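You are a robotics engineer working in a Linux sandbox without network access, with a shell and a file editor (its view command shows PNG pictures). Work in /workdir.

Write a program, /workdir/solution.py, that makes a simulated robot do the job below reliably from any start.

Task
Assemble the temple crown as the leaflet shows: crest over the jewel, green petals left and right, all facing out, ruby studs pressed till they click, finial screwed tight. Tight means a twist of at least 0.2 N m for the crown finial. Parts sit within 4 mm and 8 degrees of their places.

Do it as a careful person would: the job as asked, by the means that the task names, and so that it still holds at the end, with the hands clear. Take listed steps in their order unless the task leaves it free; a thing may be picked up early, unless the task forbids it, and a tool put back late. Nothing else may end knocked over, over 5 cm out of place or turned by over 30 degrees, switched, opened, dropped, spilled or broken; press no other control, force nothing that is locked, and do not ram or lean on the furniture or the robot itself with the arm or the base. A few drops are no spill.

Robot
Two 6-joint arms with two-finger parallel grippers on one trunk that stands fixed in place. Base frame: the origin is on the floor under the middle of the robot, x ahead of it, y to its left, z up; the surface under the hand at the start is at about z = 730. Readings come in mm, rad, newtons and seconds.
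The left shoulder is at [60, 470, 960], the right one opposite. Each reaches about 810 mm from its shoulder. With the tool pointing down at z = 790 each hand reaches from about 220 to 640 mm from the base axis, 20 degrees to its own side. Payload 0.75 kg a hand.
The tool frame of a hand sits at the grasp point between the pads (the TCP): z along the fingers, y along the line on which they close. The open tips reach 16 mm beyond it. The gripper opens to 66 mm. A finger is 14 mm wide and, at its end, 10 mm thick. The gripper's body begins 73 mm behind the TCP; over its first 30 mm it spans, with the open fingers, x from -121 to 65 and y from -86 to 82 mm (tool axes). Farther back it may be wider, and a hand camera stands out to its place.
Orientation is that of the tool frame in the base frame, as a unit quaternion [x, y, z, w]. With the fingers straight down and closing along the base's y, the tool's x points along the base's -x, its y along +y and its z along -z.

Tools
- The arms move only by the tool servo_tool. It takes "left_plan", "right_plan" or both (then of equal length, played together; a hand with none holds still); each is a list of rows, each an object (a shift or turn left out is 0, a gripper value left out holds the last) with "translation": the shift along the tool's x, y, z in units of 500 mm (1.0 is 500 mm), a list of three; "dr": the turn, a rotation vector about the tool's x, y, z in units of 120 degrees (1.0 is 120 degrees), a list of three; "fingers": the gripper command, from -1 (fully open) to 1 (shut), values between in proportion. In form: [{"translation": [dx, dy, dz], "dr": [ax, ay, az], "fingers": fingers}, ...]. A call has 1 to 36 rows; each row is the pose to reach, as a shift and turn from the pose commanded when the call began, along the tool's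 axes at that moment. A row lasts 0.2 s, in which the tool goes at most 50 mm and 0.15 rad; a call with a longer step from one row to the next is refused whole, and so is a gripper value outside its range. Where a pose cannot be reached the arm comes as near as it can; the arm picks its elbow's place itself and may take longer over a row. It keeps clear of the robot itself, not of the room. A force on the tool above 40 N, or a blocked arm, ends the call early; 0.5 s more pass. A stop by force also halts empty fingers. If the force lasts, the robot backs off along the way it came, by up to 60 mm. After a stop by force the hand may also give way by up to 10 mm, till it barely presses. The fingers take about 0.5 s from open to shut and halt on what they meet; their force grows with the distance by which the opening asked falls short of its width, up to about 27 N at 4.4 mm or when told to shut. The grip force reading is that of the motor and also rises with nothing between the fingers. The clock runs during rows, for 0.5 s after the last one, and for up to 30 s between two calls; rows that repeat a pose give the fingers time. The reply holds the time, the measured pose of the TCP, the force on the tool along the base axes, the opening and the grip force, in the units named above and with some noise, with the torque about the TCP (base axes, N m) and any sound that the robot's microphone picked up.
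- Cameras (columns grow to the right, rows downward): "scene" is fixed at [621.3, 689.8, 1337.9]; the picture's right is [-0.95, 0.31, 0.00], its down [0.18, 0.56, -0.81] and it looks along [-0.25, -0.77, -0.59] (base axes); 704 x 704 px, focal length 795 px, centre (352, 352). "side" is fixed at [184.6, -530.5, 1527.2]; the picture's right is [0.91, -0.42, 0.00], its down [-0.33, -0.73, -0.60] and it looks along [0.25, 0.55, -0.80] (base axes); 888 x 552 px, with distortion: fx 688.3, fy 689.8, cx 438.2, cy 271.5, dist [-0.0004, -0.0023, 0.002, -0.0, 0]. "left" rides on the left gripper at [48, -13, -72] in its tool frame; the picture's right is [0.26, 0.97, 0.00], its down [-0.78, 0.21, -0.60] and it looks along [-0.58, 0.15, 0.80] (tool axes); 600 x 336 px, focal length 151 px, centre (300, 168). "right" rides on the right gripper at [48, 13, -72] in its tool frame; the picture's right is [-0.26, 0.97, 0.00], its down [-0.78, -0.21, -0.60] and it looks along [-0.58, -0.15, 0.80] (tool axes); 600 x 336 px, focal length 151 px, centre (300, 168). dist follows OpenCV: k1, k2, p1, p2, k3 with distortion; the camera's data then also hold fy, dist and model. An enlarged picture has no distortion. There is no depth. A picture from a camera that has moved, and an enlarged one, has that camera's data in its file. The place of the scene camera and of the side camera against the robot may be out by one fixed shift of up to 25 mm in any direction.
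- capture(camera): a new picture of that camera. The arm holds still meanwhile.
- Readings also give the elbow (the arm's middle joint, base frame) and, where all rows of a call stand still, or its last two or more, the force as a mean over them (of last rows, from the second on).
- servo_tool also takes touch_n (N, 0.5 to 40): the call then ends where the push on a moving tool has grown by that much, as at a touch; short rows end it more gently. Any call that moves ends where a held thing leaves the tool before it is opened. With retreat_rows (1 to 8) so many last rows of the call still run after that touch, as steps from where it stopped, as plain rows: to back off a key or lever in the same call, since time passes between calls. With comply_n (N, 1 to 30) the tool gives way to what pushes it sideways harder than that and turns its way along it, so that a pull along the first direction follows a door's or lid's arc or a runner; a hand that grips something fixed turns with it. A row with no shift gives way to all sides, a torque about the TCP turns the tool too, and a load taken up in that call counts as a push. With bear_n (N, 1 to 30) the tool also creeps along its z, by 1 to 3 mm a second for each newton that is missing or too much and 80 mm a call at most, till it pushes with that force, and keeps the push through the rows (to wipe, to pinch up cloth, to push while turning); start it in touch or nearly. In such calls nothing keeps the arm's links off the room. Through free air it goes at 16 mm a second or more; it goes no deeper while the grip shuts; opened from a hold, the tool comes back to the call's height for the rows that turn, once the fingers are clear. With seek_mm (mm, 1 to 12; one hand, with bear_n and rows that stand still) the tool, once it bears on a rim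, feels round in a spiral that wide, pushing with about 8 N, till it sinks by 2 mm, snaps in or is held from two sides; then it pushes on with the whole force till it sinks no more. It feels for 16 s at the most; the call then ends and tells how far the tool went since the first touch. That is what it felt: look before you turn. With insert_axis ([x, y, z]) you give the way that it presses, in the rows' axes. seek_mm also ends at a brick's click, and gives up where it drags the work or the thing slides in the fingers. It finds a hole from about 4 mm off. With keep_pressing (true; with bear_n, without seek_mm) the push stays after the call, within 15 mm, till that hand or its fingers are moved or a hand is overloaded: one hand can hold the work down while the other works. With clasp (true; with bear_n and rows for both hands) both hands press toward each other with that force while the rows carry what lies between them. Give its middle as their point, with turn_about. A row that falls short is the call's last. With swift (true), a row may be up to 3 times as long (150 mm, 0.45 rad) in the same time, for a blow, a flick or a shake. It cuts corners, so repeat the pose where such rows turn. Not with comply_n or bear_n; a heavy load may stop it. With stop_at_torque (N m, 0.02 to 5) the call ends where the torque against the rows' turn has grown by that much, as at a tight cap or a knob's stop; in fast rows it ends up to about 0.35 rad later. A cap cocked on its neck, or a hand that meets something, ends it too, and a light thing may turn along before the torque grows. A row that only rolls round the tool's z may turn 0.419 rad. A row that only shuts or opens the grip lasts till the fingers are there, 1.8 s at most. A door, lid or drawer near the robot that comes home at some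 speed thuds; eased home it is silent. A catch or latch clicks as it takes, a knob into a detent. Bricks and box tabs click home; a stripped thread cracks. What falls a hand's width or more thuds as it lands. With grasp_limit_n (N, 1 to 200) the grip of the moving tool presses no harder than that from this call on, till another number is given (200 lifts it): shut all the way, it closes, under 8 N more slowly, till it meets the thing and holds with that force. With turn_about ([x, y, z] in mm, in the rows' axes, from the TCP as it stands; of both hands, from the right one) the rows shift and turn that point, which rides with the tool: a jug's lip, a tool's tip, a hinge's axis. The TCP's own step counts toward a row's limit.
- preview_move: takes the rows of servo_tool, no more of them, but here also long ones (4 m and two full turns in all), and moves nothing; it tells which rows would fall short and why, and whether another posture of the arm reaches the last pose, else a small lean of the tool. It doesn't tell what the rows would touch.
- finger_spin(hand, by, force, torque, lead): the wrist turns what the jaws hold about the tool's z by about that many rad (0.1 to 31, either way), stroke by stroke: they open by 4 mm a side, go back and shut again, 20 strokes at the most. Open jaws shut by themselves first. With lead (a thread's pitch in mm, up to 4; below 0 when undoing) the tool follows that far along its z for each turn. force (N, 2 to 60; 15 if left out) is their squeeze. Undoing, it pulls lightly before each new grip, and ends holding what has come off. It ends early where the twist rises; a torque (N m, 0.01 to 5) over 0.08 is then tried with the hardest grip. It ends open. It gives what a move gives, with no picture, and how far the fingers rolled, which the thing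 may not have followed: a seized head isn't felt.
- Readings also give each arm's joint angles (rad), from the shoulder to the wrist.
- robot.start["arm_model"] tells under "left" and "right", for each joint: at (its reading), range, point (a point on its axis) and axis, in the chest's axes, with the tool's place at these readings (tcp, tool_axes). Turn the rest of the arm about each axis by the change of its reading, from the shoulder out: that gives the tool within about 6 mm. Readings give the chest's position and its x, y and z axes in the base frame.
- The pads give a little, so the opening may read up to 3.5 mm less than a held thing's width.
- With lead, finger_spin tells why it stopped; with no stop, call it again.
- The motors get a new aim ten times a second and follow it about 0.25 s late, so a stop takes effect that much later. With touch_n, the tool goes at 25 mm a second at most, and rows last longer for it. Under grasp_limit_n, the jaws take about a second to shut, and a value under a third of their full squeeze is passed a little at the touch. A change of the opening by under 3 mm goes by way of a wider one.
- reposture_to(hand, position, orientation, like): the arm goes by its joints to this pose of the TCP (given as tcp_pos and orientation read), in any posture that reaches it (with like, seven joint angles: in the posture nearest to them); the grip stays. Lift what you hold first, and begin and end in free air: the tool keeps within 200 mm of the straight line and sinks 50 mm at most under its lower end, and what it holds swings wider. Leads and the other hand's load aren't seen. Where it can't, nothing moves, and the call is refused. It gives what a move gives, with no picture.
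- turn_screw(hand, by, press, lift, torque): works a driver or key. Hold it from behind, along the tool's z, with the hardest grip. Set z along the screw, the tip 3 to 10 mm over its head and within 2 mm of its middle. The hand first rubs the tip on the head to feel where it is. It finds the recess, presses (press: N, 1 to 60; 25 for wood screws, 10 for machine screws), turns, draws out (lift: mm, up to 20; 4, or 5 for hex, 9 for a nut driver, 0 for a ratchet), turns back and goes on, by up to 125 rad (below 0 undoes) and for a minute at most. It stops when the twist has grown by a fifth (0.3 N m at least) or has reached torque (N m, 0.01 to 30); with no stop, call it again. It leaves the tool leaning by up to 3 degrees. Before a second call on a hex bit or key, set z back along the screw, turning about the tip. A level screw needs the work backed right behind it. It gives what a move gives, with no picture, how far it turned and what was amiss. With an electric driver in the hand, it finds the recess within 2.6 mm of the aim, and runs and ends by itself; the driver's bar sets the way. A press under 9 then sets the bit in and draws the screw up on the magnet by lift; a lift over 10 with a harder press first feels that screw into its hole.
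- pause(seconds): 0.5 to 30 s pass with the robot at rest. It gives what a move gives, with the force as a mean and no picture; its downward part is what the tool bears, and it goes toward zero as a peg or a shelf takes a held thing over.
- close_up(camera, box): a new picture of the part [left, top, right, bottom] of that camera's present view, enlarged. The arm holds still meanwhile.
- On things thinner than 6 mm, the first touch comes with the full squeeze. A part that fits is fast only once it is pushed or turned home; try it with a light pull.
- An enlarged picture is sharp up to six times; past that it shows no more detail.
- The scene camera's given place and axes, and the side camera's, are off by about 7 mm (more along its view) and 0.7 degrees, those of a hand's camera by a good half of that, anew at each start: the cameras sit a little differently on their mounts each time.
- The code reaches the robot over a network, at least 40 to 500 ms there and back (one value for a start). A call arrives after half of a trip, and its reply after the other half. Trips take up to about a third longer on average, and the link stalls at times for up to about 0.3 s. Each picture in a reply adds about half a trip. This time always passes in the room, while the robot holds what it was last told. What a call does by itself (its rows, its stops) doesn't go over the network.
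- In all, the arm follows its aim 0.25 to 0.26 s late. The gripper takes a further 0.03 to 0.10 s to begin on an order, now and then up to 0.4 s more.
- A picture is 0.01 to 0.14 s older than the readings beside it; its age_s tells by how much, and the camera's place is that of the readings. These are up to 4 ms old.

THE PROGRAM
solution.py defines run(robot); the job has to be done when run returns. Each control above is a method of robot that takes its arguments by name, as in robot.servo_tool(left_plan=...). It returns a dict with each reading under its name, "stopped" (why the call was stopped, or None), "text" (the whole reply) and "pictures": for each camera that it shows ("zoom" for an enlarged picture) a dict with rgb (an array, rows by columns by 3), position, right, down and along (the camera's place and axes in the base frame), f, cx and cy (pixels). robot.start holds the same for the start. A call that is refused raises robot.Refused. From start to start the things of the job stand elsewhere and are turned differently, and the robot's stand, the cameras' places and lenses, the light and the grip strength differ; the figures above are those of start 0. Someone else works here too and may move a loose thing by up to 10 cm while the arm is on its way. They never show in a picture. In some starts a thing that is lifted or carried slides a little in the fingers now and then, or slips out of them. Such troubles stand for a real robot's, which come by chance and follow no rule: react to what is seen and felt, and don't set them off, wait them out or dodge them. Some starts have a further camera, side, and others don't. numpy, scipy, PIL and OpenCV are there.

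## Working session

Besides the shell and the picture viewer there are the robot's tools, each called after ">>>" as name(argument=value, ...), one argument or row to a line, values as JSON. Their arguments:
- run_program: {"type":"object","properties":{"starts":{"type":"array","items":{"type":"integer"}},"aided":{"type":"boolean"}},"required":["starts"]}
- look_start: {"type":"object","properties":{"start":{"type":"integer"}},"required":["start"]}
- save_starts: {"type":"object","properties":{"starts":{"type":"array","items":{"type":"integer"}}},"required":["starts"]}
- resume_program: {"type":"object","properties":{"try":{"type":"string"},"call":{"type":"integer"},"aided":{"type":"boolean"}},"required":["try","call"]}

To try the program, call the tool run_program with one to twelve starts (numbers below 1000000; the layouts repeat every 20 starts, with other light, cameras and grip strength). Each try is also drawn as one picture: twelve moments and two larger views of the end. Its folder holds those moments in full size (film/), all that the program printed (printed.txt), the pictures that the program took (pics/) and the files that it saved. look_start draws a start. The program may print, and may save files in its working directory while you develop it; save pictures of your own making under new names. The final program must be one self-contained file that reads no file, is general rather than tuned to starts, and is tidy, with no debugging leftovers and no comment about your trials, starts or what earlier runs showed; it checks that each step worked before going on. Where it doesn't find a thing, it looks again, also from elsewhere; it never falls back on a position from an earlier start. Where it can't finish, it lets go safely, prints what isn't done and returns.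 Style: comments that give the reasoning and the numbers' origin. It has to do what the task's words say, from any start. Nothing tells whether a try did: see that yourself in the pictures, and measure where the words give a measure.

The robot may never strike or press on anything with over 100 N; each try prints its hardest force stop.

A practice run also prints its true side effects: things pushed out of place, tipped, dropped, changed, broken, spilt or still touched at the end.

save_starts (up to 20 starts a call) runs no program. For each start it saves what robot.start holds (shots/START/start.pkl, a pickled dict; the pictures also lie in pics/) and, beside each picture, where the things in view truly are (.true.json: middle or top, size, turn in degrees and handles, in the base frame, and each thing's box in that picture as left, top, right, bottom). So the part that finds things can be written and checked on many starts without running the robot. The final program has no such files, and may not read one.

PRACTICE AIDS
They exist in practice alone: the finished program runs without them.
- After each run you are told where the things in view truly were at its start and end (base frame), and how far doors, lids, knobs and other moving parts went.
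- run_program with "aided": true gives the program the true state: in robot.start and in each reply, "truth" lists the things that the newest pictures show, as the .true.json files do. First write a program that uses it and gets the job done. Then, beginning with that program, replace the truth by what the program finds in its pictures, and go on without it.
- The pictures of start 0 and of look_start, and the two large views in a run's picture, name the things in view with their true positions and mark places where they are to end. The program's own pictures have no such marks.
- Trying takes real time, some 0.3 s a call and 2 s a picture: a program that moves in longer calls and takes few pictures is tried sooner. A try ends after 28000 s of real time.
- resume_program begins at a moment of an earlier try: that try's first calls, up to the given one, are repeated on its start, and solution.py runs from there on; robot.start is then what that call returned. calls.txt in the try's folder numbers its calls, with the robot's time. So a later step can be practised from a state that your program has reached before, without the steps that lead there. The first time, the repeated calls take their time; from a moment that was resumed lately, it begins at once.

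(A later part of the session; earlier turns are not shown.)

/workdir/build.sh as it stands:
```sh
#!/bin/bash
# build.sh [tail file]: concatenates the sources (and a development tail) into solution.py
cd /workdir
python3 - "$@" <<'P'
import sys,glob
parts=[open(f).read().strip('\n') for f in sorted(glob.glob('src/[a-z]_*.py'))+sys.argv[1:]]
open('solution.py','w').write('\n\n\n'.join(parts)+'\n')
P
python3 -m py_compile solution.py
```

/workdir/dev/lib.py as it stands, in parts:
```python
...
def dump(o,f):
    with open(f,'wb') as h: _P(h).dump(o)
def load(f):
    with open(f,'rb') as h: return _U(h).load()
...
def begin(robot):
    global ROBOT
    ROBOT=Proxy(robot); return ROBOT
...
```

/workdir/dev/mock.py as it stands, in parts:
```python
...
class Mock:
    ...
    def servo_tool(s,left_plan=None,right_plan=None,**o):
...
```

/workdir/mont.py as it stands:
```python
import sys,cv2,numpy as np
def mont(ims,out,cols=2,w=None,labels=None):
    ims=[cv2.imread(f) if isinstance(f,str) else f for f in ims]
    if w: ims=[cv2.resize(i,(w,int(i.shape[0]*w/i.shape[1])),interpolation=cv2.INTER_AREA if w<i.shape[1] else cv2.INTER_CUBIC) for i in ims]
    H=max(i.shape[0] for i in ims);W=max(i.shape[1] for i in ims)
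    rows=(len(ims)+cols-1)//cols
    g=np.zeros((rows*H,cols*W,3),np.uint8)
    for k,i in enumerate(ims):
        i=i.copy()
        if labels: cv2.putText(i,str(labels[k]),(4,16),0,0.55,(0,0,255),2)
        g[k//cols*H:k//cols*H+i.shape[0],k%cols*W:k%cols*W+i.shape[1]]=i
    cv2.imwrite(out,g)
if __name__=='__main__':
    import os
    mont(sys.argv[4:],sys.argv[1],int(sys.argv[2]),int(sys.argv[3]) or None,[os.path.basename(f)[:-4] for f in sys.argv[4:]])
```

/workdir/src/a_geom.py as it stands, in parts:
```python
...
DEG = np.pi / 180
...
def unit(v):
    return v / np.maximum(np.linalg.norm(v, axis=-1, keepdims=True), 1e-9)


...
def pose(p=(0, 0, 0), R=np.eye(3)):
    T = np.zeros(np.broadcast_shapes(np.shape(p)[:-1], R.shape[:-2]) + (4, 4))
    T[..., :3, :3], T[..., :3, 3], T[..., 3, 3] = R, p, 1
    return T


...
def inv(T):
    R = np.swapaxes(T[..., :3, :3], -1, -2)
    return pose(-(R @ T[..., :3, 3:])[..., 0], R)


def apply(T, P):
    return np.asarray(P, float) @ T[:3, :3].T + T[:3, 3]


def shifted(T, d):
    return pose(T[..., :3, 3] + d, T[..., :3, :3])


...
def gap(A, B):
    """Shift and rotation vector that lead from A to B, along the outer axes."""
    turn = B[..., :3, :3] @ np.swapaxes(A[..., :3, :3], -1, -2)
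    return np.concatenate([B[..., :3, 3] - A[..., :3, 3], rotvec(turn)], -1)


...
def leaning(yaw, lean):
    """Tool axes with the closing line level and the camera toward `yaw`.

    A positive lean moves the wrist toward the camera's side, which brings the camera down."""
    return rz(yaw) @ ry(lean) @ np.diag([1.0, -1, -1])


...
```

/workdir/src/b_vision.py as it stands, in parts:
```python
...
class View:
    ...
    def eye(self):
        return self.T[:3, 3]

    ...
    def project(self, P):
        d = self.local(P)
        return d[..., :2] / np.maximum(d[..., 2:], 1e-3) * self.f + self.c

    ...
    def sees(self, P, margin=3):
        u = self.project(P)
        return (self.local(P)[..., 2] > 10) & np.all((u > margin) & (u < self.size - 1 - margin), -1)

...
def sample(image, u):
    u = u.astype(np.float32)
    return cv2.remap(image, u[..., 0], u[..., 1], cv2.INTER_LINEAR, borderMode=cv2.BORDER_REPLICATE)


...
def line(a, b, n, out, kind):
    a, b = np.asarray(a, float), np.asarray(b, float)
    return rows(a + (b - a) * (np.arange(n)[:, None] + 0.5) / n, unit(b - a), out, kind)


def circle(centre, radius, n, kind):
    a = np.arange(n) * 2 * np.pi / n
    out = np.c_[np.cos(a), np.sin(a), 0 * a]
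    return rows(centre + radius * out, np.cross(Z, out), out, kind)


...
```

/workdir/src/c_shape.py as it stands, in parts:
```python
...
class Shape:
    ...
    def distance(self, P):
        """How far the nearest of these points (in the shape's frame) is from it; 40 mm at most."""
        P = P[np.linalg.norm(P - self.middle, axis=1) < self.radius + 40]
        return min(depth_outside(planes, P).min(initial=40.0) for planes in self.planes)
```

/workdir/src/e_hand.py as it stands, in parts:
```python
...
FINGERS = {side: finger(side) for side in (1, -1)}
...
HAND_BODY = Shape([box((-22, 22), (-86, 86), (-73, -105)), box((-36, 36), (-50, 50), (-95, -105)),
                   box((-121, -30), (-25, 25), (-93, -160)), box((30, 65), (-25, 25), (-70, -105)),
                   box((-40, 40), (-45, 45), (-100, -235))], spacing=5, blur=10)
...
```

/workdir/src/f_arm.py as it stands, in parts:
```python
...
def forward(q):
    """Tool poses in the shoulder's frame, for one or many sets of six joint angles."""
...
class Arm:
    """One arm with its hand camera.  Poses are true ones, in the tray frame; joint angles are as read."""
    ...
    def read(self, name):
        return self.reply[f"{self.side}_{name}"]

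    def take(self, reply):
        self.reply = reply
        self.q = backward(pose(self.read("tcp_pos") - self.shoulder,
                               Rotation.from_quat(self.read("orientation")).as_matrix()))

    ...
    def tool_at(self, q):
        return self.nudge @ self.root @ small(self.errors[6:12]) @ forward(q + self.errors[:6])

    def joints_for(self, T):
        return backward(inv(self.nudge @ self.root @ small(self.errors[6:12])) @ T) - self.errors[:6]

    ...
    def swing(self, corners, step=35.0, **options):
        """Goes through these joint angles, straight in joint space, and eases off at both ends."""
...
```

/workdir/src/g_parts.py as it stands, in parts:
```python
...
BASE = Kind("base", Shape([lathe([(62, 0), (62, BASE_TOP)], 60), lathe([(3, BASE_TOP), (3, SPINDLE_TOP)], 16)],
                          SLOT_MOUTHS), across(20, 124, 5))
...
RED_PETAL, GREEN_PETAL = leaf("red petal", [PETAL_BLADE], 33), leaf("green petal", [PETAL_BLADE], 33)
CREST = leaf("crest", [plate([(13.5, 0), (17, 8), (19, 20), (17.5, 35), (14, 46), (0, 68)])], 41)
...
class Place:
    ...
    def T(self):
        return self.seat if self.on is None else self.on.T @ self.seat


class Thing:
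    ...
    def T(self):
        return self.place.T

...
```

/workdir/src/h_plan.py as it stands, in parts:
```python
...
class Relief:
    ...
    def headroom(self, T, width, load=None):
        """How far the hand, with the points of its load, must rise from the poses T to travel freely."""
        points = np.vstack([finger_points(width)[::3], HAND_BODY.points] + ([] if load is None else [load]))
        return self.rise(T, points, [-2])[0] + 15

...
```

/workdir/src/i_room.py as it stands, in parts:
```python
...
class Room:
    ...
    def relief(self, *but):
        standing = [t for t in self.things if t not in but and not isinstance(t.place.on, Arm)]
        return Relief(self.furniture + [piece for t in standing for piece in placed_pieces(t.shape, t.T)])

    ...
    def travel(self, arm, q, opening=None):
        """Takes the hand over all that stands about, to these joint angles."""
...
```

View /workdir/v/a.png

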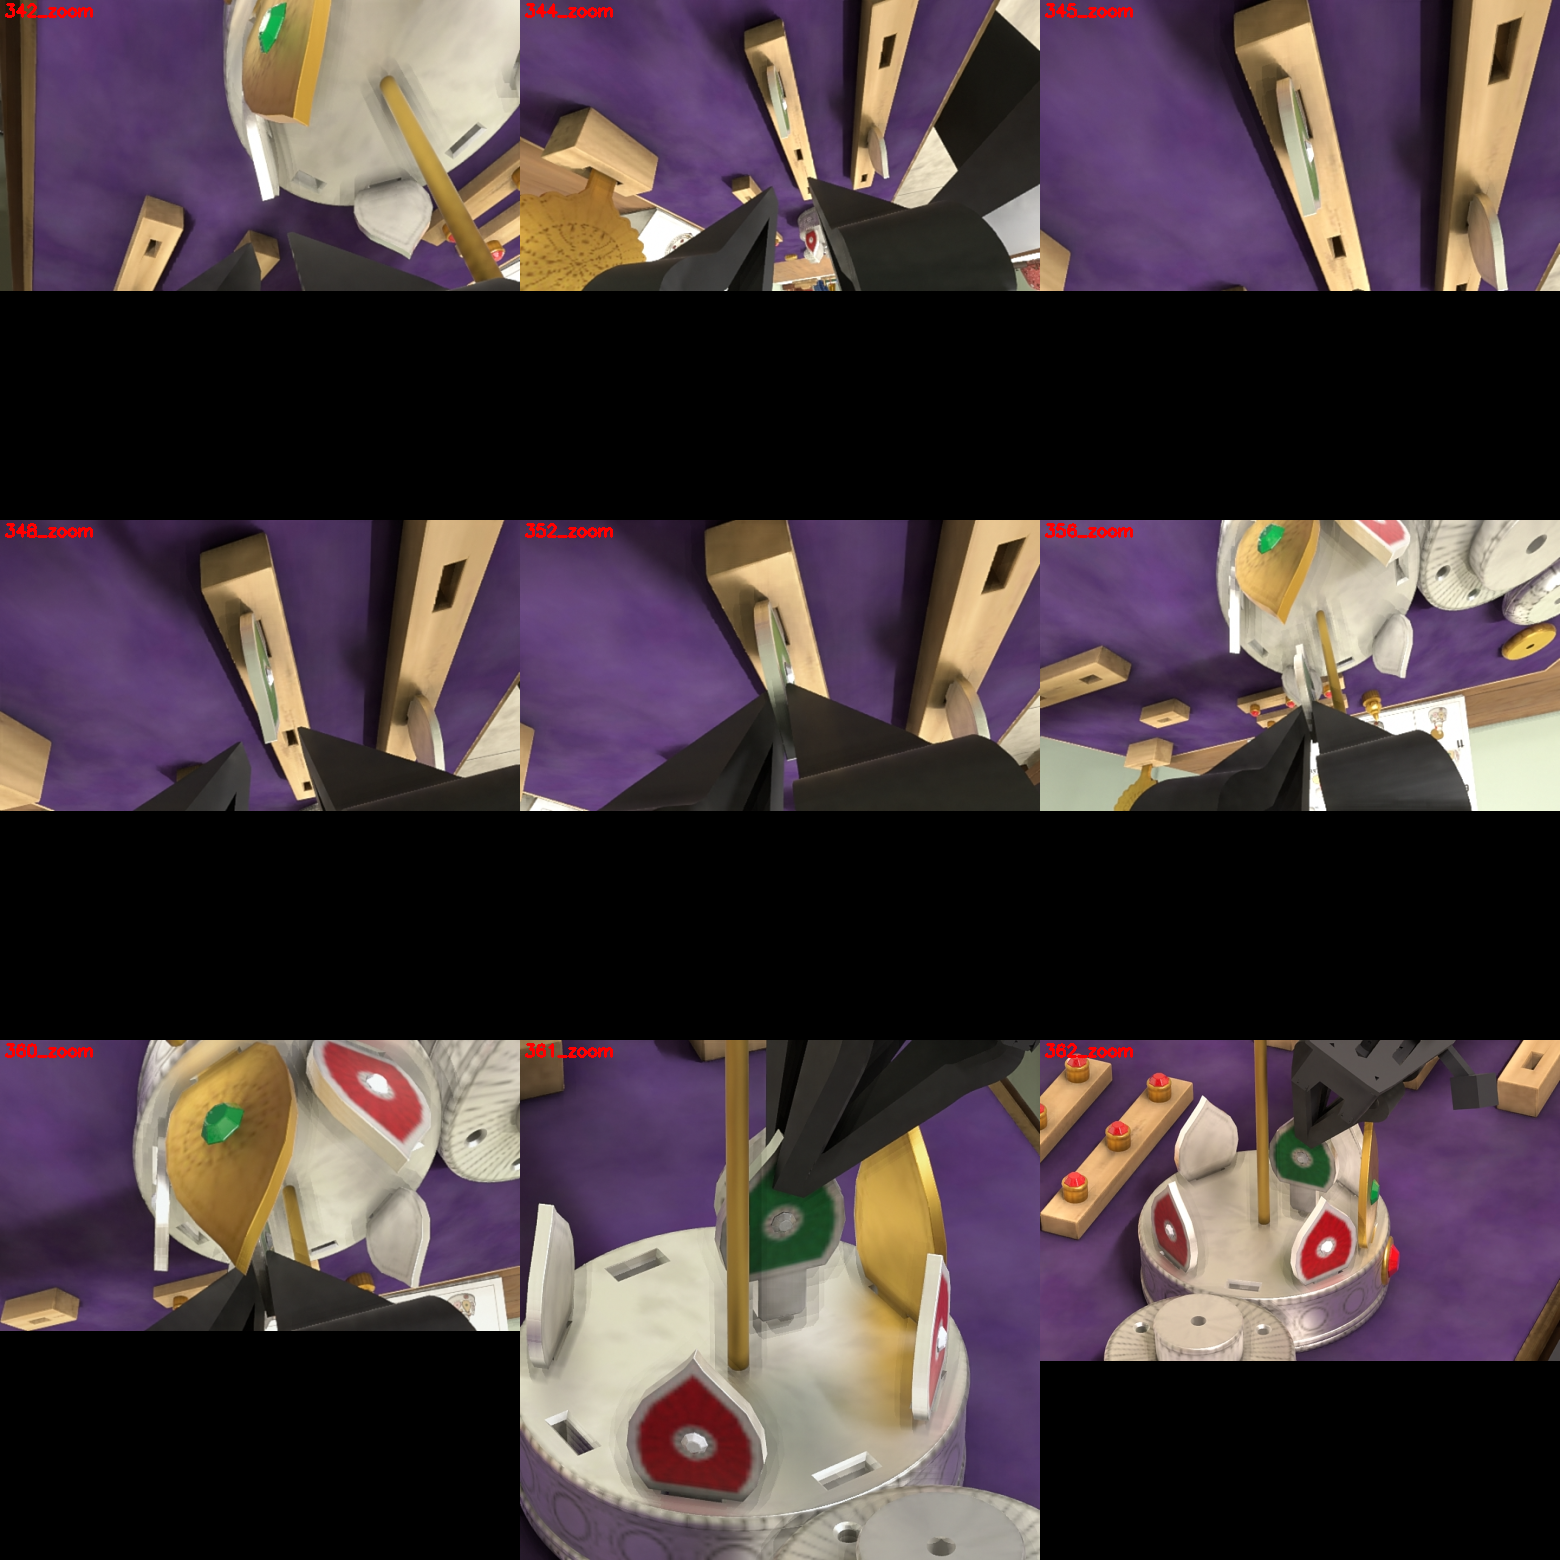

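```bash
cd /workdir; cat > t6.py <<'E'
exec(open('dev/off.py').read())
J=load('runs/011_start1/ck_301.pkl'); J2,A2,t2,place,turn=load('runs/011_start1/ck_320.pkl')
A=J2.arms[1]; G=inv(t2.place.seat)
src=pose([20,-290,20])@G; dst=place.T@G
rel=J2.relief()
h0=J2.headroom(A,src[None],3,rel)[0]; h1=max(J2.headroom(A,dst[None],3,rel)[0],40); print(h0,h1)
ends=np.array([A.joints_for(shifted(src,h0*Z)),A.joints_for(shifted(dst,h1*Z))]); print(ends)
A.goal=ends[0]
def sw(c,**k):
    print(np.array(c)); c=np.vstack([ends[:1],c])
    path=np.vstack([np.linspace(a,b,n) for a,b,n in zip(c,c[1:],(3,25,3))]); T=A.tool_at(path)
    for q,t,h in zip(path,T,J2.headroom(A,T,3,rel)):
        d=min(s.distance(apply(inv(Tt),BASE.shape.points)) for s,Tt in [(HAND_BODY,t),(FINGERS[1],t),(FINGERS[-1],t)])
        print(t[:3,3].round(),round(h),round(d))
    return True
A.swing=sw
J2.travel(A,ends[1])
E
python3 t6.py
```

```text
30.0 43.83198
[[ 0.28  0.23  2.2   0.87  0.75 -1.9 ]
 [ 1.23  0.93  0.8  -0.46  1.29  1.36]]
[[ 0.28 -0.12  1.6   0.56  1.53 -1.27]
 [ 1.22  0.8   0.55 -0.47  1.93  1.01]
 [ 1.23  0.93  0.8  -0.46  1.29  1.36]]
[  20. -296.   94.] 0 40
[  46. -274.  234.] -141 40
[  20. -296.  374.] -280 40
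[  20. -296.  374.] -280 40
[  24. -288.  370.] -276 40
[  27. -279.  366.] -271 40
[  30. -270.  362.] -267 40
[  33. -261.  358.] -263 40
[  36. -251.  354.] -259 40
[  38. -241.  349.] -255 40
[  40. -231.  345.] -251 40
[  42. -220.  341.] -246 40
[  43. -209.  336.] -242 40
[  43. -197.  332.] -238 40
[  43. -185.  327.] -234 40
[  42. -173.  323.] -230 40
[  40. -161.  318.] -225 40
[  38. -148.  314.] -221 40
[  35. -136.  309.] -217 40
[  31. -123.  304.] -212 40
[  27. -110.  300.] -208 40
[ 21. -98. 295.] -160 40
[ 15. -85. 291.] -156 40
[  8. -73. 286.] -155 40
[ -1. -61. 282.] -136 40
[-10. -49. 277.] -125 40
[-20. -37. 273.] -103 40
[-30. -27. 269.] -115 40
[-30. -27. 269.] -115 40
[-11.  16. 197.] 48 12
[ -4.  52. 124.] 0 20
```

```bash
cd /workdir; cat > t7.py <<'E'
exec(open('dev/off.py').read())
def jac(q):
    return np.array([gap(forward(q),forward(q+1e-5*e))/1e-5 for e in np.eye(6)]).T*np.r_[[1e-3]*3,[1]*3][:,None]
D=[]
for s in (0,19,1): D+=pickle.load(open(f'runs/011_start{s}/force.pkl','rb'))
e=np.array([d[1]-d[2] for d in D]); tau=np.array([-jac(d[2]).T@np.r_[d[3],d[4]] for d in D]); Fz=np.array([d[3][2] for d in D])
ok=(np.abs(e).max(1)<0.1)&(np.abs(e).max(1)>0)
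print(len(D),ok.sum())
import io
for j in range(6):
    A=np.c_[e[ok,j],np.ones(ok.sum())]; c=np.linalg.lstsq(A,tau[ok,j],rcond=None)[0]; r=tau[ok,j]-A@c
    print(j,'K',c.round(2),'res Nm',r.std().round(3),'sd tau',tau[ok,j].std().round(3),'sd e mrad',(e[ok,j].std()*1e3).round(1),'corr',np.corrcoef(e[ok,j],tau[ok,j])[0,1].round(2))
W=400; img=np.full((2*W,3*W,3),255,np.uint8)
for j in range(6):
    ox,oy=(j%3)*W,(j//3)*W; sx=np.abs(e[ok,j]).max(); sy=np.abs(tau[ok,j]).max()
    cv2.line(img,(ox,oy+W//2),(ox+W,oy+W//2),(200,200,200)); cv2.line(img,(ox+W//2,oy),(ox+W//2,oy+W),(200,200,200))
    for a,b,f in zip(e[ok,j],tau[ok,j],Fz[ok]): cv2.circle(img,(int(ox+W/2+a/sx*W*.48),int(oy+W/2-b/sy*W*.48)),2,(0,0,255) if f>4 else (255,0,0),-1)
    cv2.putText(img,f'j{j} x{sx*1e3:.0f}mrad y{sy:.2f}Nm',(ox+5,oy+15),0,0.5,(0,0,0))
cv2.imwrite('v/a.png',img)
E
python3 t7.py
```

```text
268 266
0 K [78.37 -0.17] res Nm 0.493 sd tau 0.868 sd e mrad 9.1 corr 0.82
1 K [246.87  -0.63] res Nm 1.054 sd tau 3.246 sd e mrad 12.4 corr 0.95
2 K [109.51   0.58] res Nm 1.303 sd tau 1.615 sd e mrad 8.7 corr 0.59
3 K [14.54  0.  ] res Nm 0.19 sd tau 0.21 sd e mrad 6.1 corr 0.42
4 K [52.1  -0.15] res Nm 0.565 sd tau 0.672 sd e mrad 7.0 corr 0.54
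5 K [ 3.76 -0.01] res Nm 0.049 sd tau 0.054 sd e mrad 6.1 corr 0.42
```

View /workdir/v/a.png

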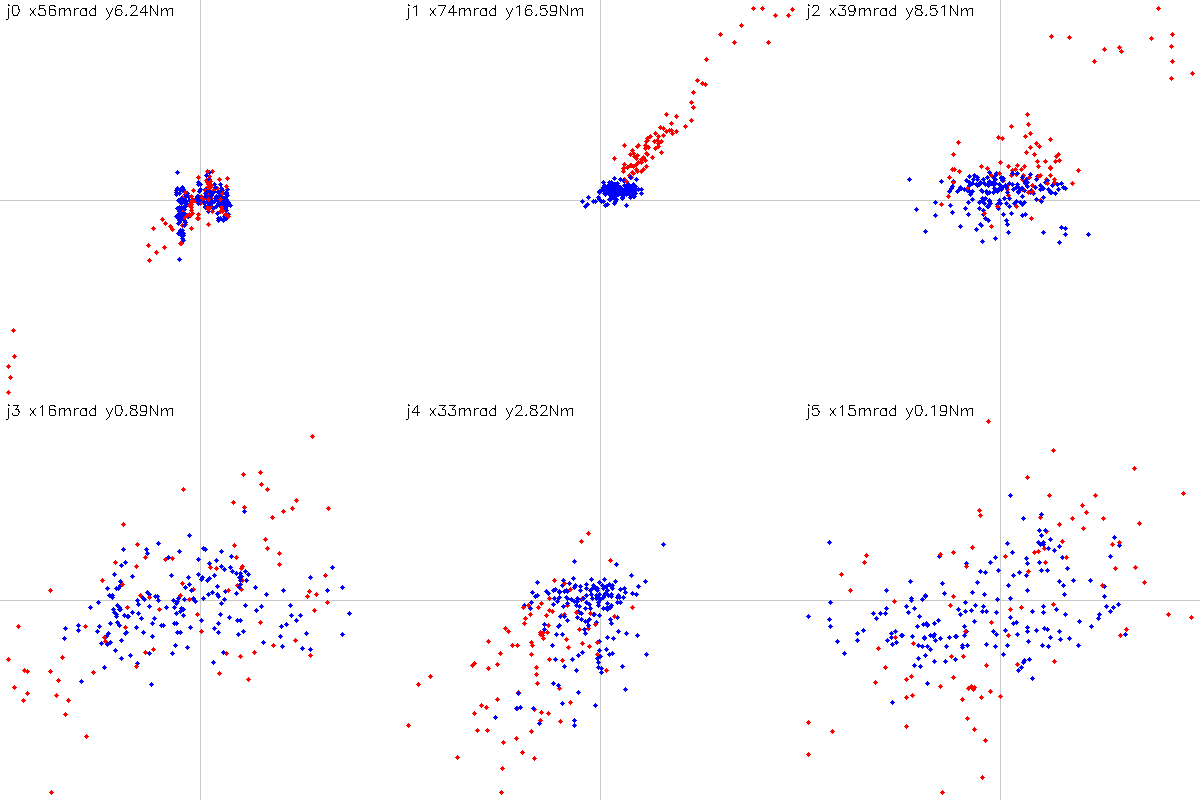

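```bash
cd /workdir; sed -n 1,48p dev/x1.py | cut -c1-220 | tail -32; ls runs/008_start0 runs/007_start0 | head -30
```

```text
                tg=np.array([60,-130,20.]) if (sg<0 and n%2) else np.array([30,0,30.])
                d=tg-A.root[:3,3];az=np.arctan2(d[1],d[0])
                R=rz(az+rng.uniform(-50,50)*DEG)@ry(-rng.uniform(0,40)*DEG)@rz(rng.uniform(-130,130)*DEG*min(n,1))@np.diag([-1.,1,-1])
                cam=pose(R=R)@A.lens
                T=pose(tg-cam[:3,2]*rng.uniform(250,330)-cam[:3,3],R)
                q=A.joints_for(T)
                if slack(q)>0.1 and A.tool_at(np.linspace(A.q,q,20))[:,2,3].min()>min(215,A.tool[2,3]-3):break
            A.swing([q]); A.follow([q])
            v=A.picture()
            k=np.arange(-12,12.1,2)*DEG if n<1 else np.arange(-6,6.1,2)*DEG if n<3 else np.zeros(1)
            cams=np.array([turned(v.T,np.array(w),A.tool[:3,3]) for w in itertools.product(k,k,k)])
            v2,f=search_tray(v,cams,True)
            z=A.picture(tg,2.5); D=v2.T@inv(v.T); z=z.at(D@z.T)
            f=fit_outline([v2,z],lambda e:tray_outline(e,True),np.eye(4),[4,3,2,2],belief(30,10))
            v2=z.at(inv(f.T)@z.T)
            g=gap(A.tool,v2.T@inv(A.lens))
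            A.learn(v2,f.information)
            g2=gap(A.tool,v2.T@inv(A.lens))
            P(side,n,'hits',f.hits,round(f.share,2),'pred',g[:3],g[3:]/DEG,'after',g2[:3],g2[3:]/DEG,'nudge',apply(A.nudge,A.tool[:3,3])-A.tool[:3,3],'arr',(A.q-q)*1000)
        P('errors',A.errors[:6]*1000,A.errors[6:9],A.errors[9:12]*1000,A.errors[12:15],A.errors[15:]*1000)
        for n in range(4):
            while True:
                T=pose([rng.uniform(-60,100),sg*rng.uniform(100,200),215],leaning(rng.uniform(-3,3),rng.uniform(-.5,.5)))
                if slack(A.joints_for(shifted(T,-40*Z)))>0.1 and slack(A.joints_for(T))>0.05: break
            A.swing([A.joints_for(T)]);P('arrive',A.goal,A.miss(T))
            for dz in (-25,-4,-4,-4):
                T=shifted(T,dz*Z);A.glide(T,5);P(' glide',dz,A.miss(T),(A.q-A.goal)*1000)
                if dz==-25:
                  for k in range(6):
                    A.settle(T,0.01,tries=1);P('  settle',A.miss(T),(A.q-A.joints_for(T))*1000,A.edge)
            A.glide(shifted(T,40*Z))
    print('end',time.time(),time.time()-t0,A.reply['clock'])
runs/007_start0:
calls.txt
film
film.png
log.txt
pics
printed.txt
solution.py

runs/008_start0:
calls.txt
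film
film.png
log.txt
pics
printed.txt
solution.py
```

```bash
cd /workdir; cat > dev/x5.py <<'E'
def raw(A,aims,**o):
    steps=gap(np.eye(4),inv(forward(A.aim))@forward(np.array(aims)))
    plan=[{"translation":(s[:3]/500).tolist(),"dr":(s[3:]/(120*DEG)).tolist(),"fingers":0.5} for s in steps]
    A.take(A.robot.servo_tool(**{A.side+"_plan":plan},**o)); A.aim=A.goal=np.array(aims[-1])
def run(robot):
    robot=begin(robot); rng=np.random.default_rng(0)
    A=Arm(robot,'right',pose([392,-26,745]))
    q0=A.joints_for(pose([0,-90,215],leaning(-1.0,0.45)))
    A.swing([A.joints_for(pose([0,-150,330],leaning(-1.0,0.45))),q0],opening=16.5); raw(A,[q0])
    D=[]
    def rec(tag): D.append((tag,A.aim.copy(),A.q.copy(),np.delete(A.read('joint angles'),2),A.reply['clock'],A.read('wrist_force'))); pickle.dump(D,open('id.pkl','wb'))
    for i in range(3): raw(A,[q0]); rec('static')
    for i in range(8): raw(A,[q0+(i%2)*1e-4]); rec('tiny')
    for j in range(6):
        q=q0.copy()
        for s in [1]*8+[-1]*12+[1]*4:
            q=q+s*4e-3*np.eye(6)[j]; raw(A,[q]); rec(f'j{j}')
    for i in range(8):
        far=q0+rng.uniform(-1,1,6)*0.04; raw(A,[(far+q0)/2,far]); raw(A,[(far+q0)/2,q0]); rec('plain')
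        A.take(robot.pause(seconds=2)); rec('paused')
    for i in range(8):
        far=q0+rng.uniform(-1,1,6)*0.04; raw(A,[(far+q0)/2,far]); raw(A,[(far+q0)/2,q0]+[q0+a*1e-3 for a in (25,25,-20,-20,15,15,-10,-10,5,5,0)]); rec('dither')
    for i in range(8):
        far=q0+rng.uniform(-1,1,6)*0.04; raw(A,[(far+q0)/2,far]); raw(A,[(far+q0)/2,q0]+[q0-a*1e-3 for a in (20,40,30,20,15,10,5,0)]); rec('oneside')
    for i in range(6):
        far=q0+rng.uniform(-1,1,6)*0.04; raw(A,[(far+q0)/2,far]); raw(A,[(far+q0)/2,q0]+[q0]*8); rec('rest')
E
./build.sh dev/lib.py dev/x5.py
```

```text
(no output)
```

>>> run_program(
  starts=[0,2],
  aided=true,
)

```text
start 0: the program crashed; ended at 165 s after 183 calls; force stops 0; side effects: none; picture: runs/012_start0/film.png
truly, at the start (base frame, mm): red petal middle [342.0, -176.0, 780.0], turned -90.0 degrees; green petal middle [342.0, -246.0, 780.0], turned -90.0 degrees; red petal middle [342.0, -316.0, 780.0], turned -90.0 degrees; red petal middle [412.0, -176.0, 780.0], turned -90.0 degrees; red petal middle [412.0, -246.0, 780.0], turned -90.0 degrees; green petal middle [412.0, -316.0, 780.0], turned -90.0 degrees; gold crest middle [492.0, -186.0, 791.0], turned -90.0 degrees; halo middle [567.0, -301.0, 828.0], turned -90.0 degrees; wide tier middle [447.0, 105.0, 773.0], turned -7.0 degrees; round tier middle [314.0, 336.0, 761.0], turned 153.0 degrees; beaded ring middle [535.0, 222.0, 751.0], turned 102.0 degrees; small tier middle [493.0, 327.0, 758.0], turned 6.0 degrees; ruby stud middle [522.0, 24.0, 760.0], turned -90.0 degrees; ruby stud middle [522.0, -26.0, 760.0], turned -90.0 degrees; ruby stud middle [522.0, -76.0, 760.0], turned -90.0 degrees; ruby stud middle [572.0, 24.0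, 760.0], turned -90.0 degrees
truly, at the end (base frame, mm): red petal middle [342.0, -176.0, 780.0], turned -90.0 degrees; green petal middle [342.0, -246.0, 780.0], turned -90.0 degrees; red petal middle [342.0, -316.0, 780.0], turned -90.0 degrees; red petal middle [412.0, -176.0, 780.0], turned -90.0 degrees; red petal middle [412.0, -246.0, 780.0], turned -90.0 degrees; green petal middle [412.0, -316.0, 780.0], turned -90.0 degrees; gold crest middle [492.0, -186.0, 791.0], turned -90.0 degrees; halo middle [567.0, -301.0, 828.0], turned -90.0 degrees; wide tier middle [447.0, 105.0, 773.0], turned -7.0 degrees; round tier middle [314.0, 336.0, 761.0], turned 153.0 degrees; beaded ring middle [535.0, 222.0, 751.0], turned 102.0 degrees; small tier middle [493.0, 327.0, 758.0], turned 6.0 degrees; ruby stud middle [522.0, 24.0, 760.0], turned -90.0 degrees; ruby stud middle [522.0, -26.0, 760.0], turned -90.0 degrees; ruby stud middle [522.0, -76.0, 760.0], turned -90.0 degrees; ruby stud middle [572.0, 24.0, 760.0], turned -90.0 degrees
Traceback (most recent call last):
  File "solution.py", line 1239, in run
    far=q0+rng.uniform(-1,1,6)*0.04; raw(A,[(far+q0)/2,far]); raw(A,[(far+q0)/2,q0]+[q0+a*1e-3 for a in (25,25,-20,-20,15,15,-10,-10,5,5,0)]); rec('dither')
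                                                              ~~~^^^^^^^^^^^^^^^^^^^^^^^^^^^^^^^^^^^^^^^^^^^^^^^^^^^^^^^^^^^^^^^^^^^^^^^^^^^^
  File "solution.py", line 1221, in raw
    A.take(A.robot.servo_tool(**{A.side+"_plan":plan},**o)); A.aim=A.goal=np.array(aims[-1])
           ~~~~~~~~~~~~~~~~~~^^^^^^^^^^^^^^^^^^^^^^^^^^^^^
  File "solution.py", line 1149, in g
    r=f(**a); s.n+=1; s.last=r
Refused: row 5 steps farther than a row can; nothing moved

start 2: the program crashed; ended at 209 s after 183 calls; force stops 0; side effects: none; picture: runs/012_start2/film.png
truly, at the start (base frame, mm): red petal middle [342.0, -176.0, 780.0], turned -90.0 degrees; green petal middle [342.0, -246.0, 780.0], turned -90.0 degrees; red petal middle [342.0, -316.0, 780.0], turned -90.0 degrees; red petal middle [412.0, -176.0, 780.0], turned -90.0 degrees; red petal middle [412.0, -246.0, 780.0], turned -90.0 degrees; green petal middle [412.0, -316.0, 780.0], turned -90.0 degrees; gold crest middle [492.0, -186.0, 791.0], turned -90.0 degrees; halo middle [567.0, -301.0, 828.0], turned -90.0 degrees; wide tier middle [405.0, 122.0, 773.0], turned 178.0 degrees; round tier middle [370.0, 220.0, 761.0], turned 70.0 degrees; beaded ring middle [596.0, 191.0, 751.0], turned 0.0 degrees; small tier middle [411.0, 414.0, 743.0], turned 132.0 degrees; ruby stud middle [522.0, 24.0, 760.0], turned -90.0 degrees; ruby stud middle [522.0, -26.0, 760.0], turned -90.0 degrees; ruby stud middle [522.0, -76.0, 760.0], turned -90.0 degrees; ruby stud middle [572.0, 24.0, 760.0], turned -90.0 degrees
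truly, at the end (base frame, mm): red petal middle [342.0, -176.0, 780.0], turned -90.0 degrees; green petal middle [342.0, -246.0, 780.0], turned -90.0 degrees; red petal middle [342.0, -316.0, 780.0], turned -90.0 degrees; red petal middle [412.0, -176.0, 780.0], turned -90.0 degrees; red petal middle [412.0, -246.0, 780.0], turned -90.0 degrees; green petal middle [412.0, -316.0, 780.0], turned -90.0 degrees; gold crest middle [492.0, -186.0, 791.0], turned -90.0 degrees; halo middle [567.0, -301.0, 828.0], turned -90.0 degrees; wide tier middle [405.0, 122.0, 773.0], turned 178.0 degrees; round tier middle [370.0, 220.0, 761.0], turned 70.0 degrees; beaded ring middle [596.0, 191.0, 751.0], turned 0.0 degrees; small tier middle [411.0, 414.0, 743.0], turned 132.0 degrees; ruby stud middle [522.0, 24.0, 760.0], turned -90.0 degrees; ruby stud middle [522.0, -26.0, 760.0], turned -90.0 degrees; ruby stud middle [522.0, -76.0, 760.0], turned -90.0 degrees; ruby stud middle [572.0, 24.0, 760.0], turned -90.0 degrees
Traceback (most recent call last):
  File "solution.py", line 1239, in run
    far=q0+rng.uniform(-1,1,6)*0.04; raw(A,[(far+q0)/2,far]); raw(A,[(far+q0)/2,q0]+[q0+a*1e-3 for a in (25,25,-20,-20,15,15,-10,-10,5,5,0)]); rec('dither')
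                                                              ~~~^^^^^^^^^^^^^^^^^^^^^^^^^^^^^^^^^^^^^^^^^^^^^^^^^^^^^^^^^^^^^^^^^^^^^^^^^^^^
  File "solution.py", line 1221, in raw
    A.take(A.robot.servo_tool(**{A.side+"_plan":plan},**o)); A.aim=A.goal=np.array(aims[-1])
           ~~~~~~~~~~~~~~~~~~^^^^^^^^^^^^^^^^^^^^^^^^^^^^^
  File "solution.py", line 1149, in g
    r=f(**a); s.n+=1; s.last=r
Refused: row 5 steps farther than a row can; nothing moved
```

```bash
cd /workdir; cat > t8.py <<'E'
exec(open('dev/off.py').read())
img=np.full((1000,1800,3),255,np.uint8)
for si,s in enumerate((0,2)):
    D=pickle.load(open(f'runs/012_start{s}/id.pkl','rb')); q0=D[0][1]
    a=np.array([d[1]-q0 for d in D])*1e3; q=np.array([d[3]-q0 for d in D])*1e3; q2=np.array([d[2]-q0 for d in D])*1e3
    print(q0,'ik vs joints',(q-q2).mean(0),(q-q2).std(0))
    for j in range(6):
        oy=85+j*165; X0=si*900
        cv2.line(img,(X0,oy),(X0+880,oy),(220,220,220))
        for arr,c in((a,(0,0,255)),(q,(255,0,0))):
            cv2.polylines(img,[np.c_[X0+np.arange(len(D))*5,oy-arr[:,j]*2.4].astype(np.int32)],False,c,1,cv2.LINE_AA)
cv2.imwrite('v/a.png',img)
E
python3 t8.py
```

```text
[ 0.64  0.43  1.37  0.46  1.34 -1.61] ik vs joints [ 0.33  1.11 -1.75 -0.75  0.42 -0.15] [0.64 0.89 1.3  0.99 1.39 1.16]
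[ 0.64  0.43  1.37  0.46  1.34 -1.61] ik vs joints [-0.33  1.41 -2.02 -1.02  0.53 -0.27] [0.62 0.77 1.2  1.1  1.23 1.25]
```

View /workdir/v/a.png

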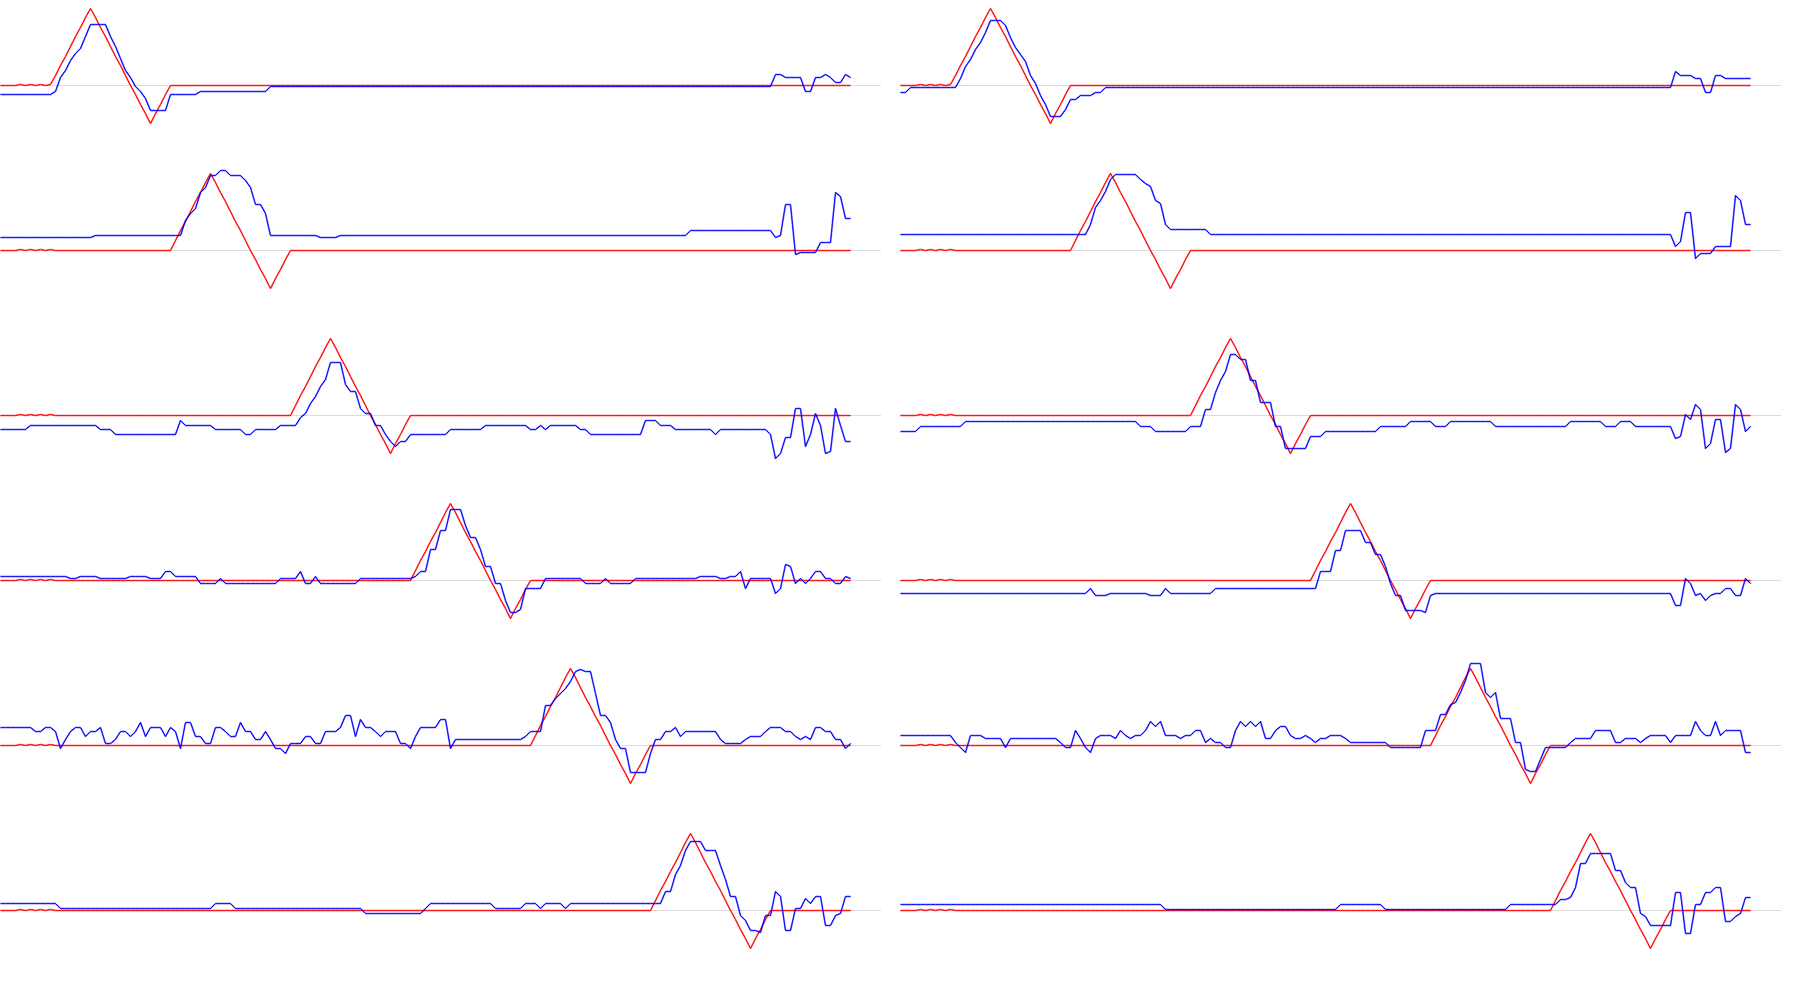

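```bash
cd /workdir
cat > t9.py <<'E'
exec(open('dev/off.py').read())
def rect(view,T,shape,k=9,yr=(-26,26),zr=(-18,72)):
    eye=apply(inv(T),view.eye); x=2*np.sign(eye[0])
    y,z=np.meshgrid(np.arange(yr[0],yr[1],1/k),np.arange(zr[1],zr[0],-1/k))
    im=sample(view.rgb,view.project(apply(T,np.dstack([0*y+x,y,z]))))[...,::-1].copy()
    E=shape.edges; E=E[np.abs(E[:,0]-x)<0.01]
    for p in E: cv2.circle(im,(int((p[1]-yr[0])*k),int((zr[1]-p[2])*k)),1,(0,255,0),-1)
    for zz in range(-10,zr[1],10): cv2.line(im,(0,int((zr[1]-zz)*k)),(15,int((zr[1]-zz)*k)),(0,255,255))
    return im
out=[]
for f in sorted(glob.glob('runs/011_start*/p0[0-3]*_over[12].pkl')):
    v=load(f)
    for n,(i,T) in enumerate(v.things):
        if not 1<=i<=7: continue
        e=unit(apply(inv(T),v.eye))
        if abs(e[0])>0.55 and v.sees(apply(T,[[0,0,0],[0,0,45]])).all(): out.append((abs(e[0])+(n==0),f,i,n,rect(v,T,(CREST if i==7 else PETAL_ if 0 else RED_PETAL).shape)))
out.sort(key=lambda o:-o[0]); print([o[:4] for o in out][:14])
sel=[o for o in out if o[2]==7][:3]+[o for o in out if o[2]!=7][:5]
cv2.imwrite('v/a.png',np.vstack([np.hstack([o[4] for o in sel[:4]]),np.hstack([o[4] for o in sel[4:8]])]))
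E
python3 t9.py
```

```text
[(np.float64(1.7736568147955203), 'runs/011_start1/p0239_over2.pkl', 4, 0), (np.float64(1.7496377436171753), 'runs/011_start1/p0281_over1.pkl', 5, 0), (np.float64(1.7378866821506693), 'runs/011_start1/p0320_over2.pkl', 6, 0), (np.float64(1.7347335845095706), 'runs/011_start1/p0320_over1.pkl', 6, 0), (np.float64(1.7051486043592574), 'runs/011_start1/p0151_over1.pkl', 1, 0), (np.float64(0.7687837670995499), 'runs/011_start1/p0281_over2.pkl', 4, 4), (np.float64(0.7347698360414374), 'runs/011_start1/p0281_over2.pkl', 2, 3), (np.float64(0.7331168596653284), 'runs/011_start1/p0320_over2.pkl', 2, 3), (np.float64(0.7323705354443901), 'runs/011_start1/p0239_over2.pkl', 2, 3), (np.float64(0.6933418981422663), 'runs/011_start1/p0195_over1.pkl', 1, 2), (np.float64(0.6932152373181077), 'runs/011_start1/p0239_over1.pkl', 1, 2), (np.float64(0.69121634808303), 'runs/011_start1/p0320_over1.pkl', 1, 2), (np.float64(0.6895427887635052), 'runs/011_start1/p0281_over1.pkl', 1, 2)]Traceback (most recent call last):
  File "/workdir/t9.py", line 19, in <module>
    cv2.imwrite('v/a.png',np.vstack([np.hstack([o[4] for o in sel[:4]]),np.hstack([o[4] for o in sel[4:8]])]))
                          ~~~~~~~~~^^^^^^^^^^^^^^^^^^^^^^^^^^^^^^^^^^^^^^^^^^^^^^^^^^^^^^^^^^^^^^^^^^^^^^^^^^
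    return _nx.concatenate(arrs, 0, dtype=dtype, casting=casting)
           ~~~~~~~~~~~~~~~^^^^^^^^^^^^^^^^^^^^^^^^^^^^^^^^^^^^^^^
ValueError: all the input array dimensions except for the concatenation axis must match exactly, but along dimension 1, the array at index 0 has size 1872 and the array at index 1 has size 468
```

View /workdir/v/a.png

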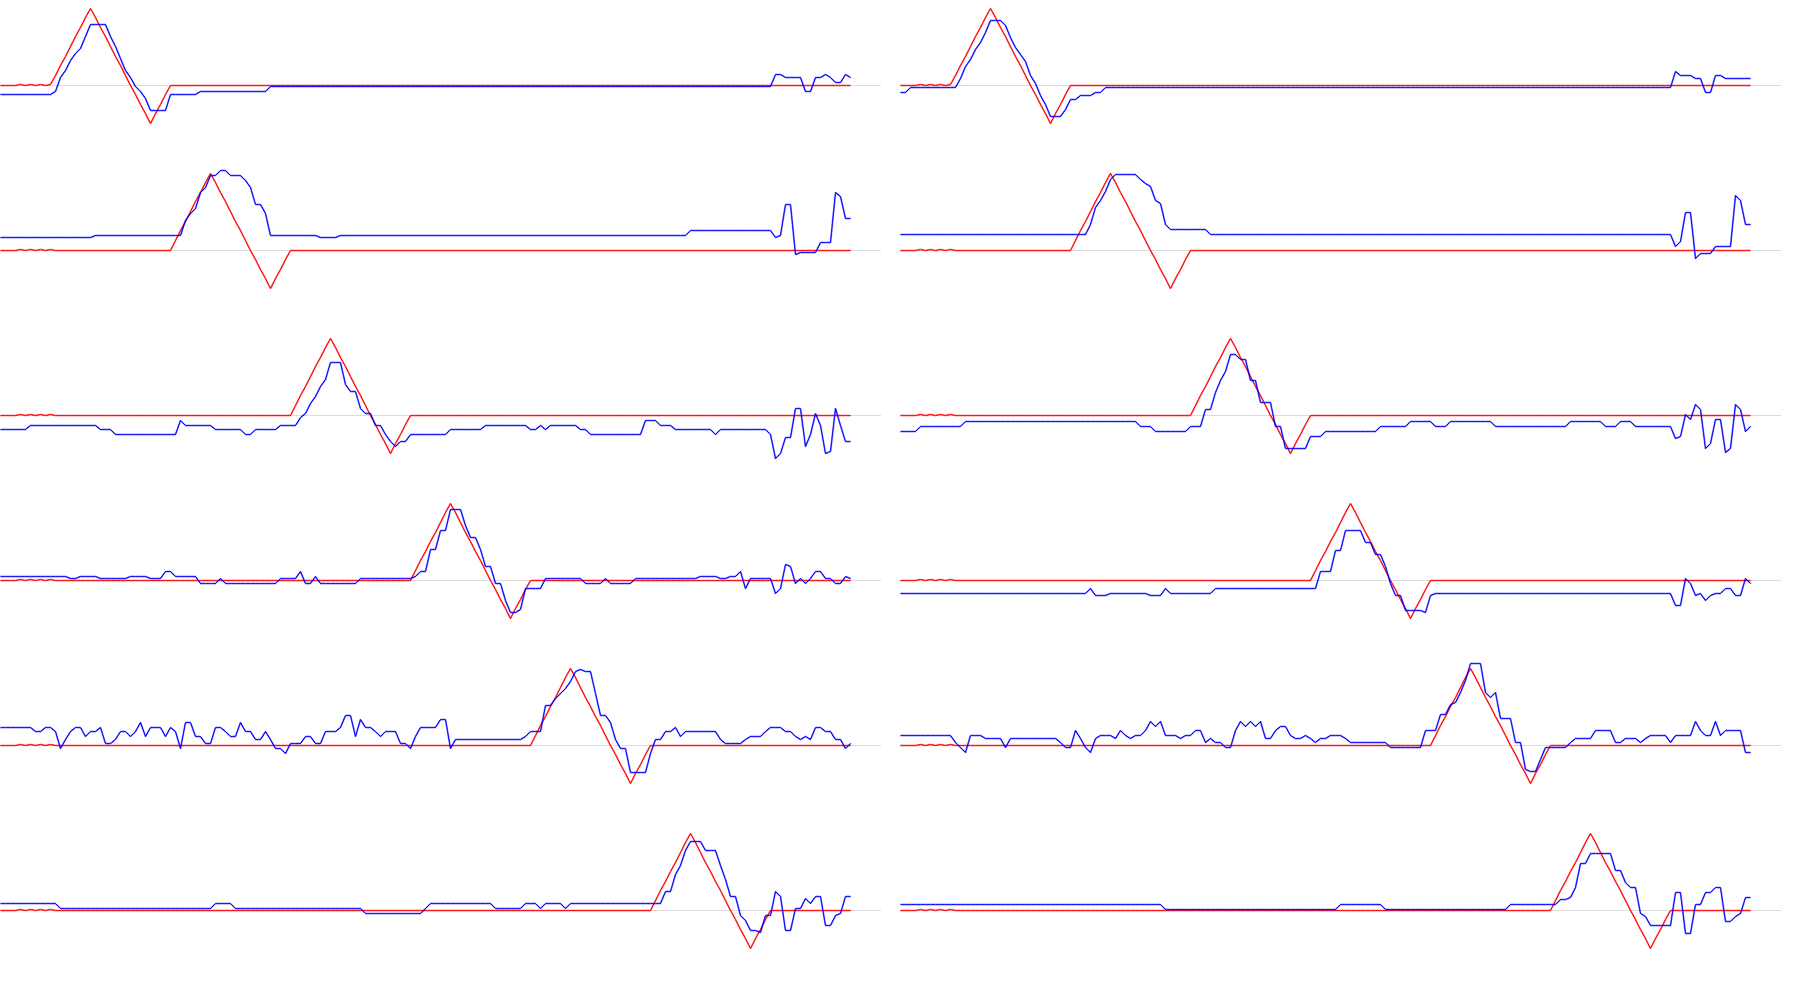

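```bash
cd /workdir; rm -f v/a.png; python3 - <<'P'
s=open('t9.py').read()
s=s.replace("if abs(e[0])>0.55","if abs(e[0])>(0.3 if i==7 else 0.55)").replace("glob.glob('runs/011_start*/p0[0-3]*_over[12].pkl')","glob.glob('runs/011_start*/p0[0-2]*_over[012].pkl')")
s=s[:s.index('out.sort')]+"""out.sort(key=lambda o:-o[0])
sel=[o for o in out if o[2]==7][:2]+[o for o in out if o[2]!=7][:2]
print([o[:4] for o in sel]); cv2.imwrite('v/a.png',np.hstack([o[4] for o in sel]))
"""
open('t9.py','w').write(s)
P
python3 t9.py
```

```text
[(np.float64(1.3212741002927864), 'runs/011_start1/p0060_over1.pkl', 7, 0), (np.float64(0.3861381007034398), 'runs/011_start1/p0195_over0.pkl', 7, 3), (np.float64(1.7736568147955203), 'runs/011_start1/p0239_over2.pkl', 4, 0), (np.float64(1.7496377436171753), 'runs/011_start1/p0281_over1.pkl', 5, 0)]
```

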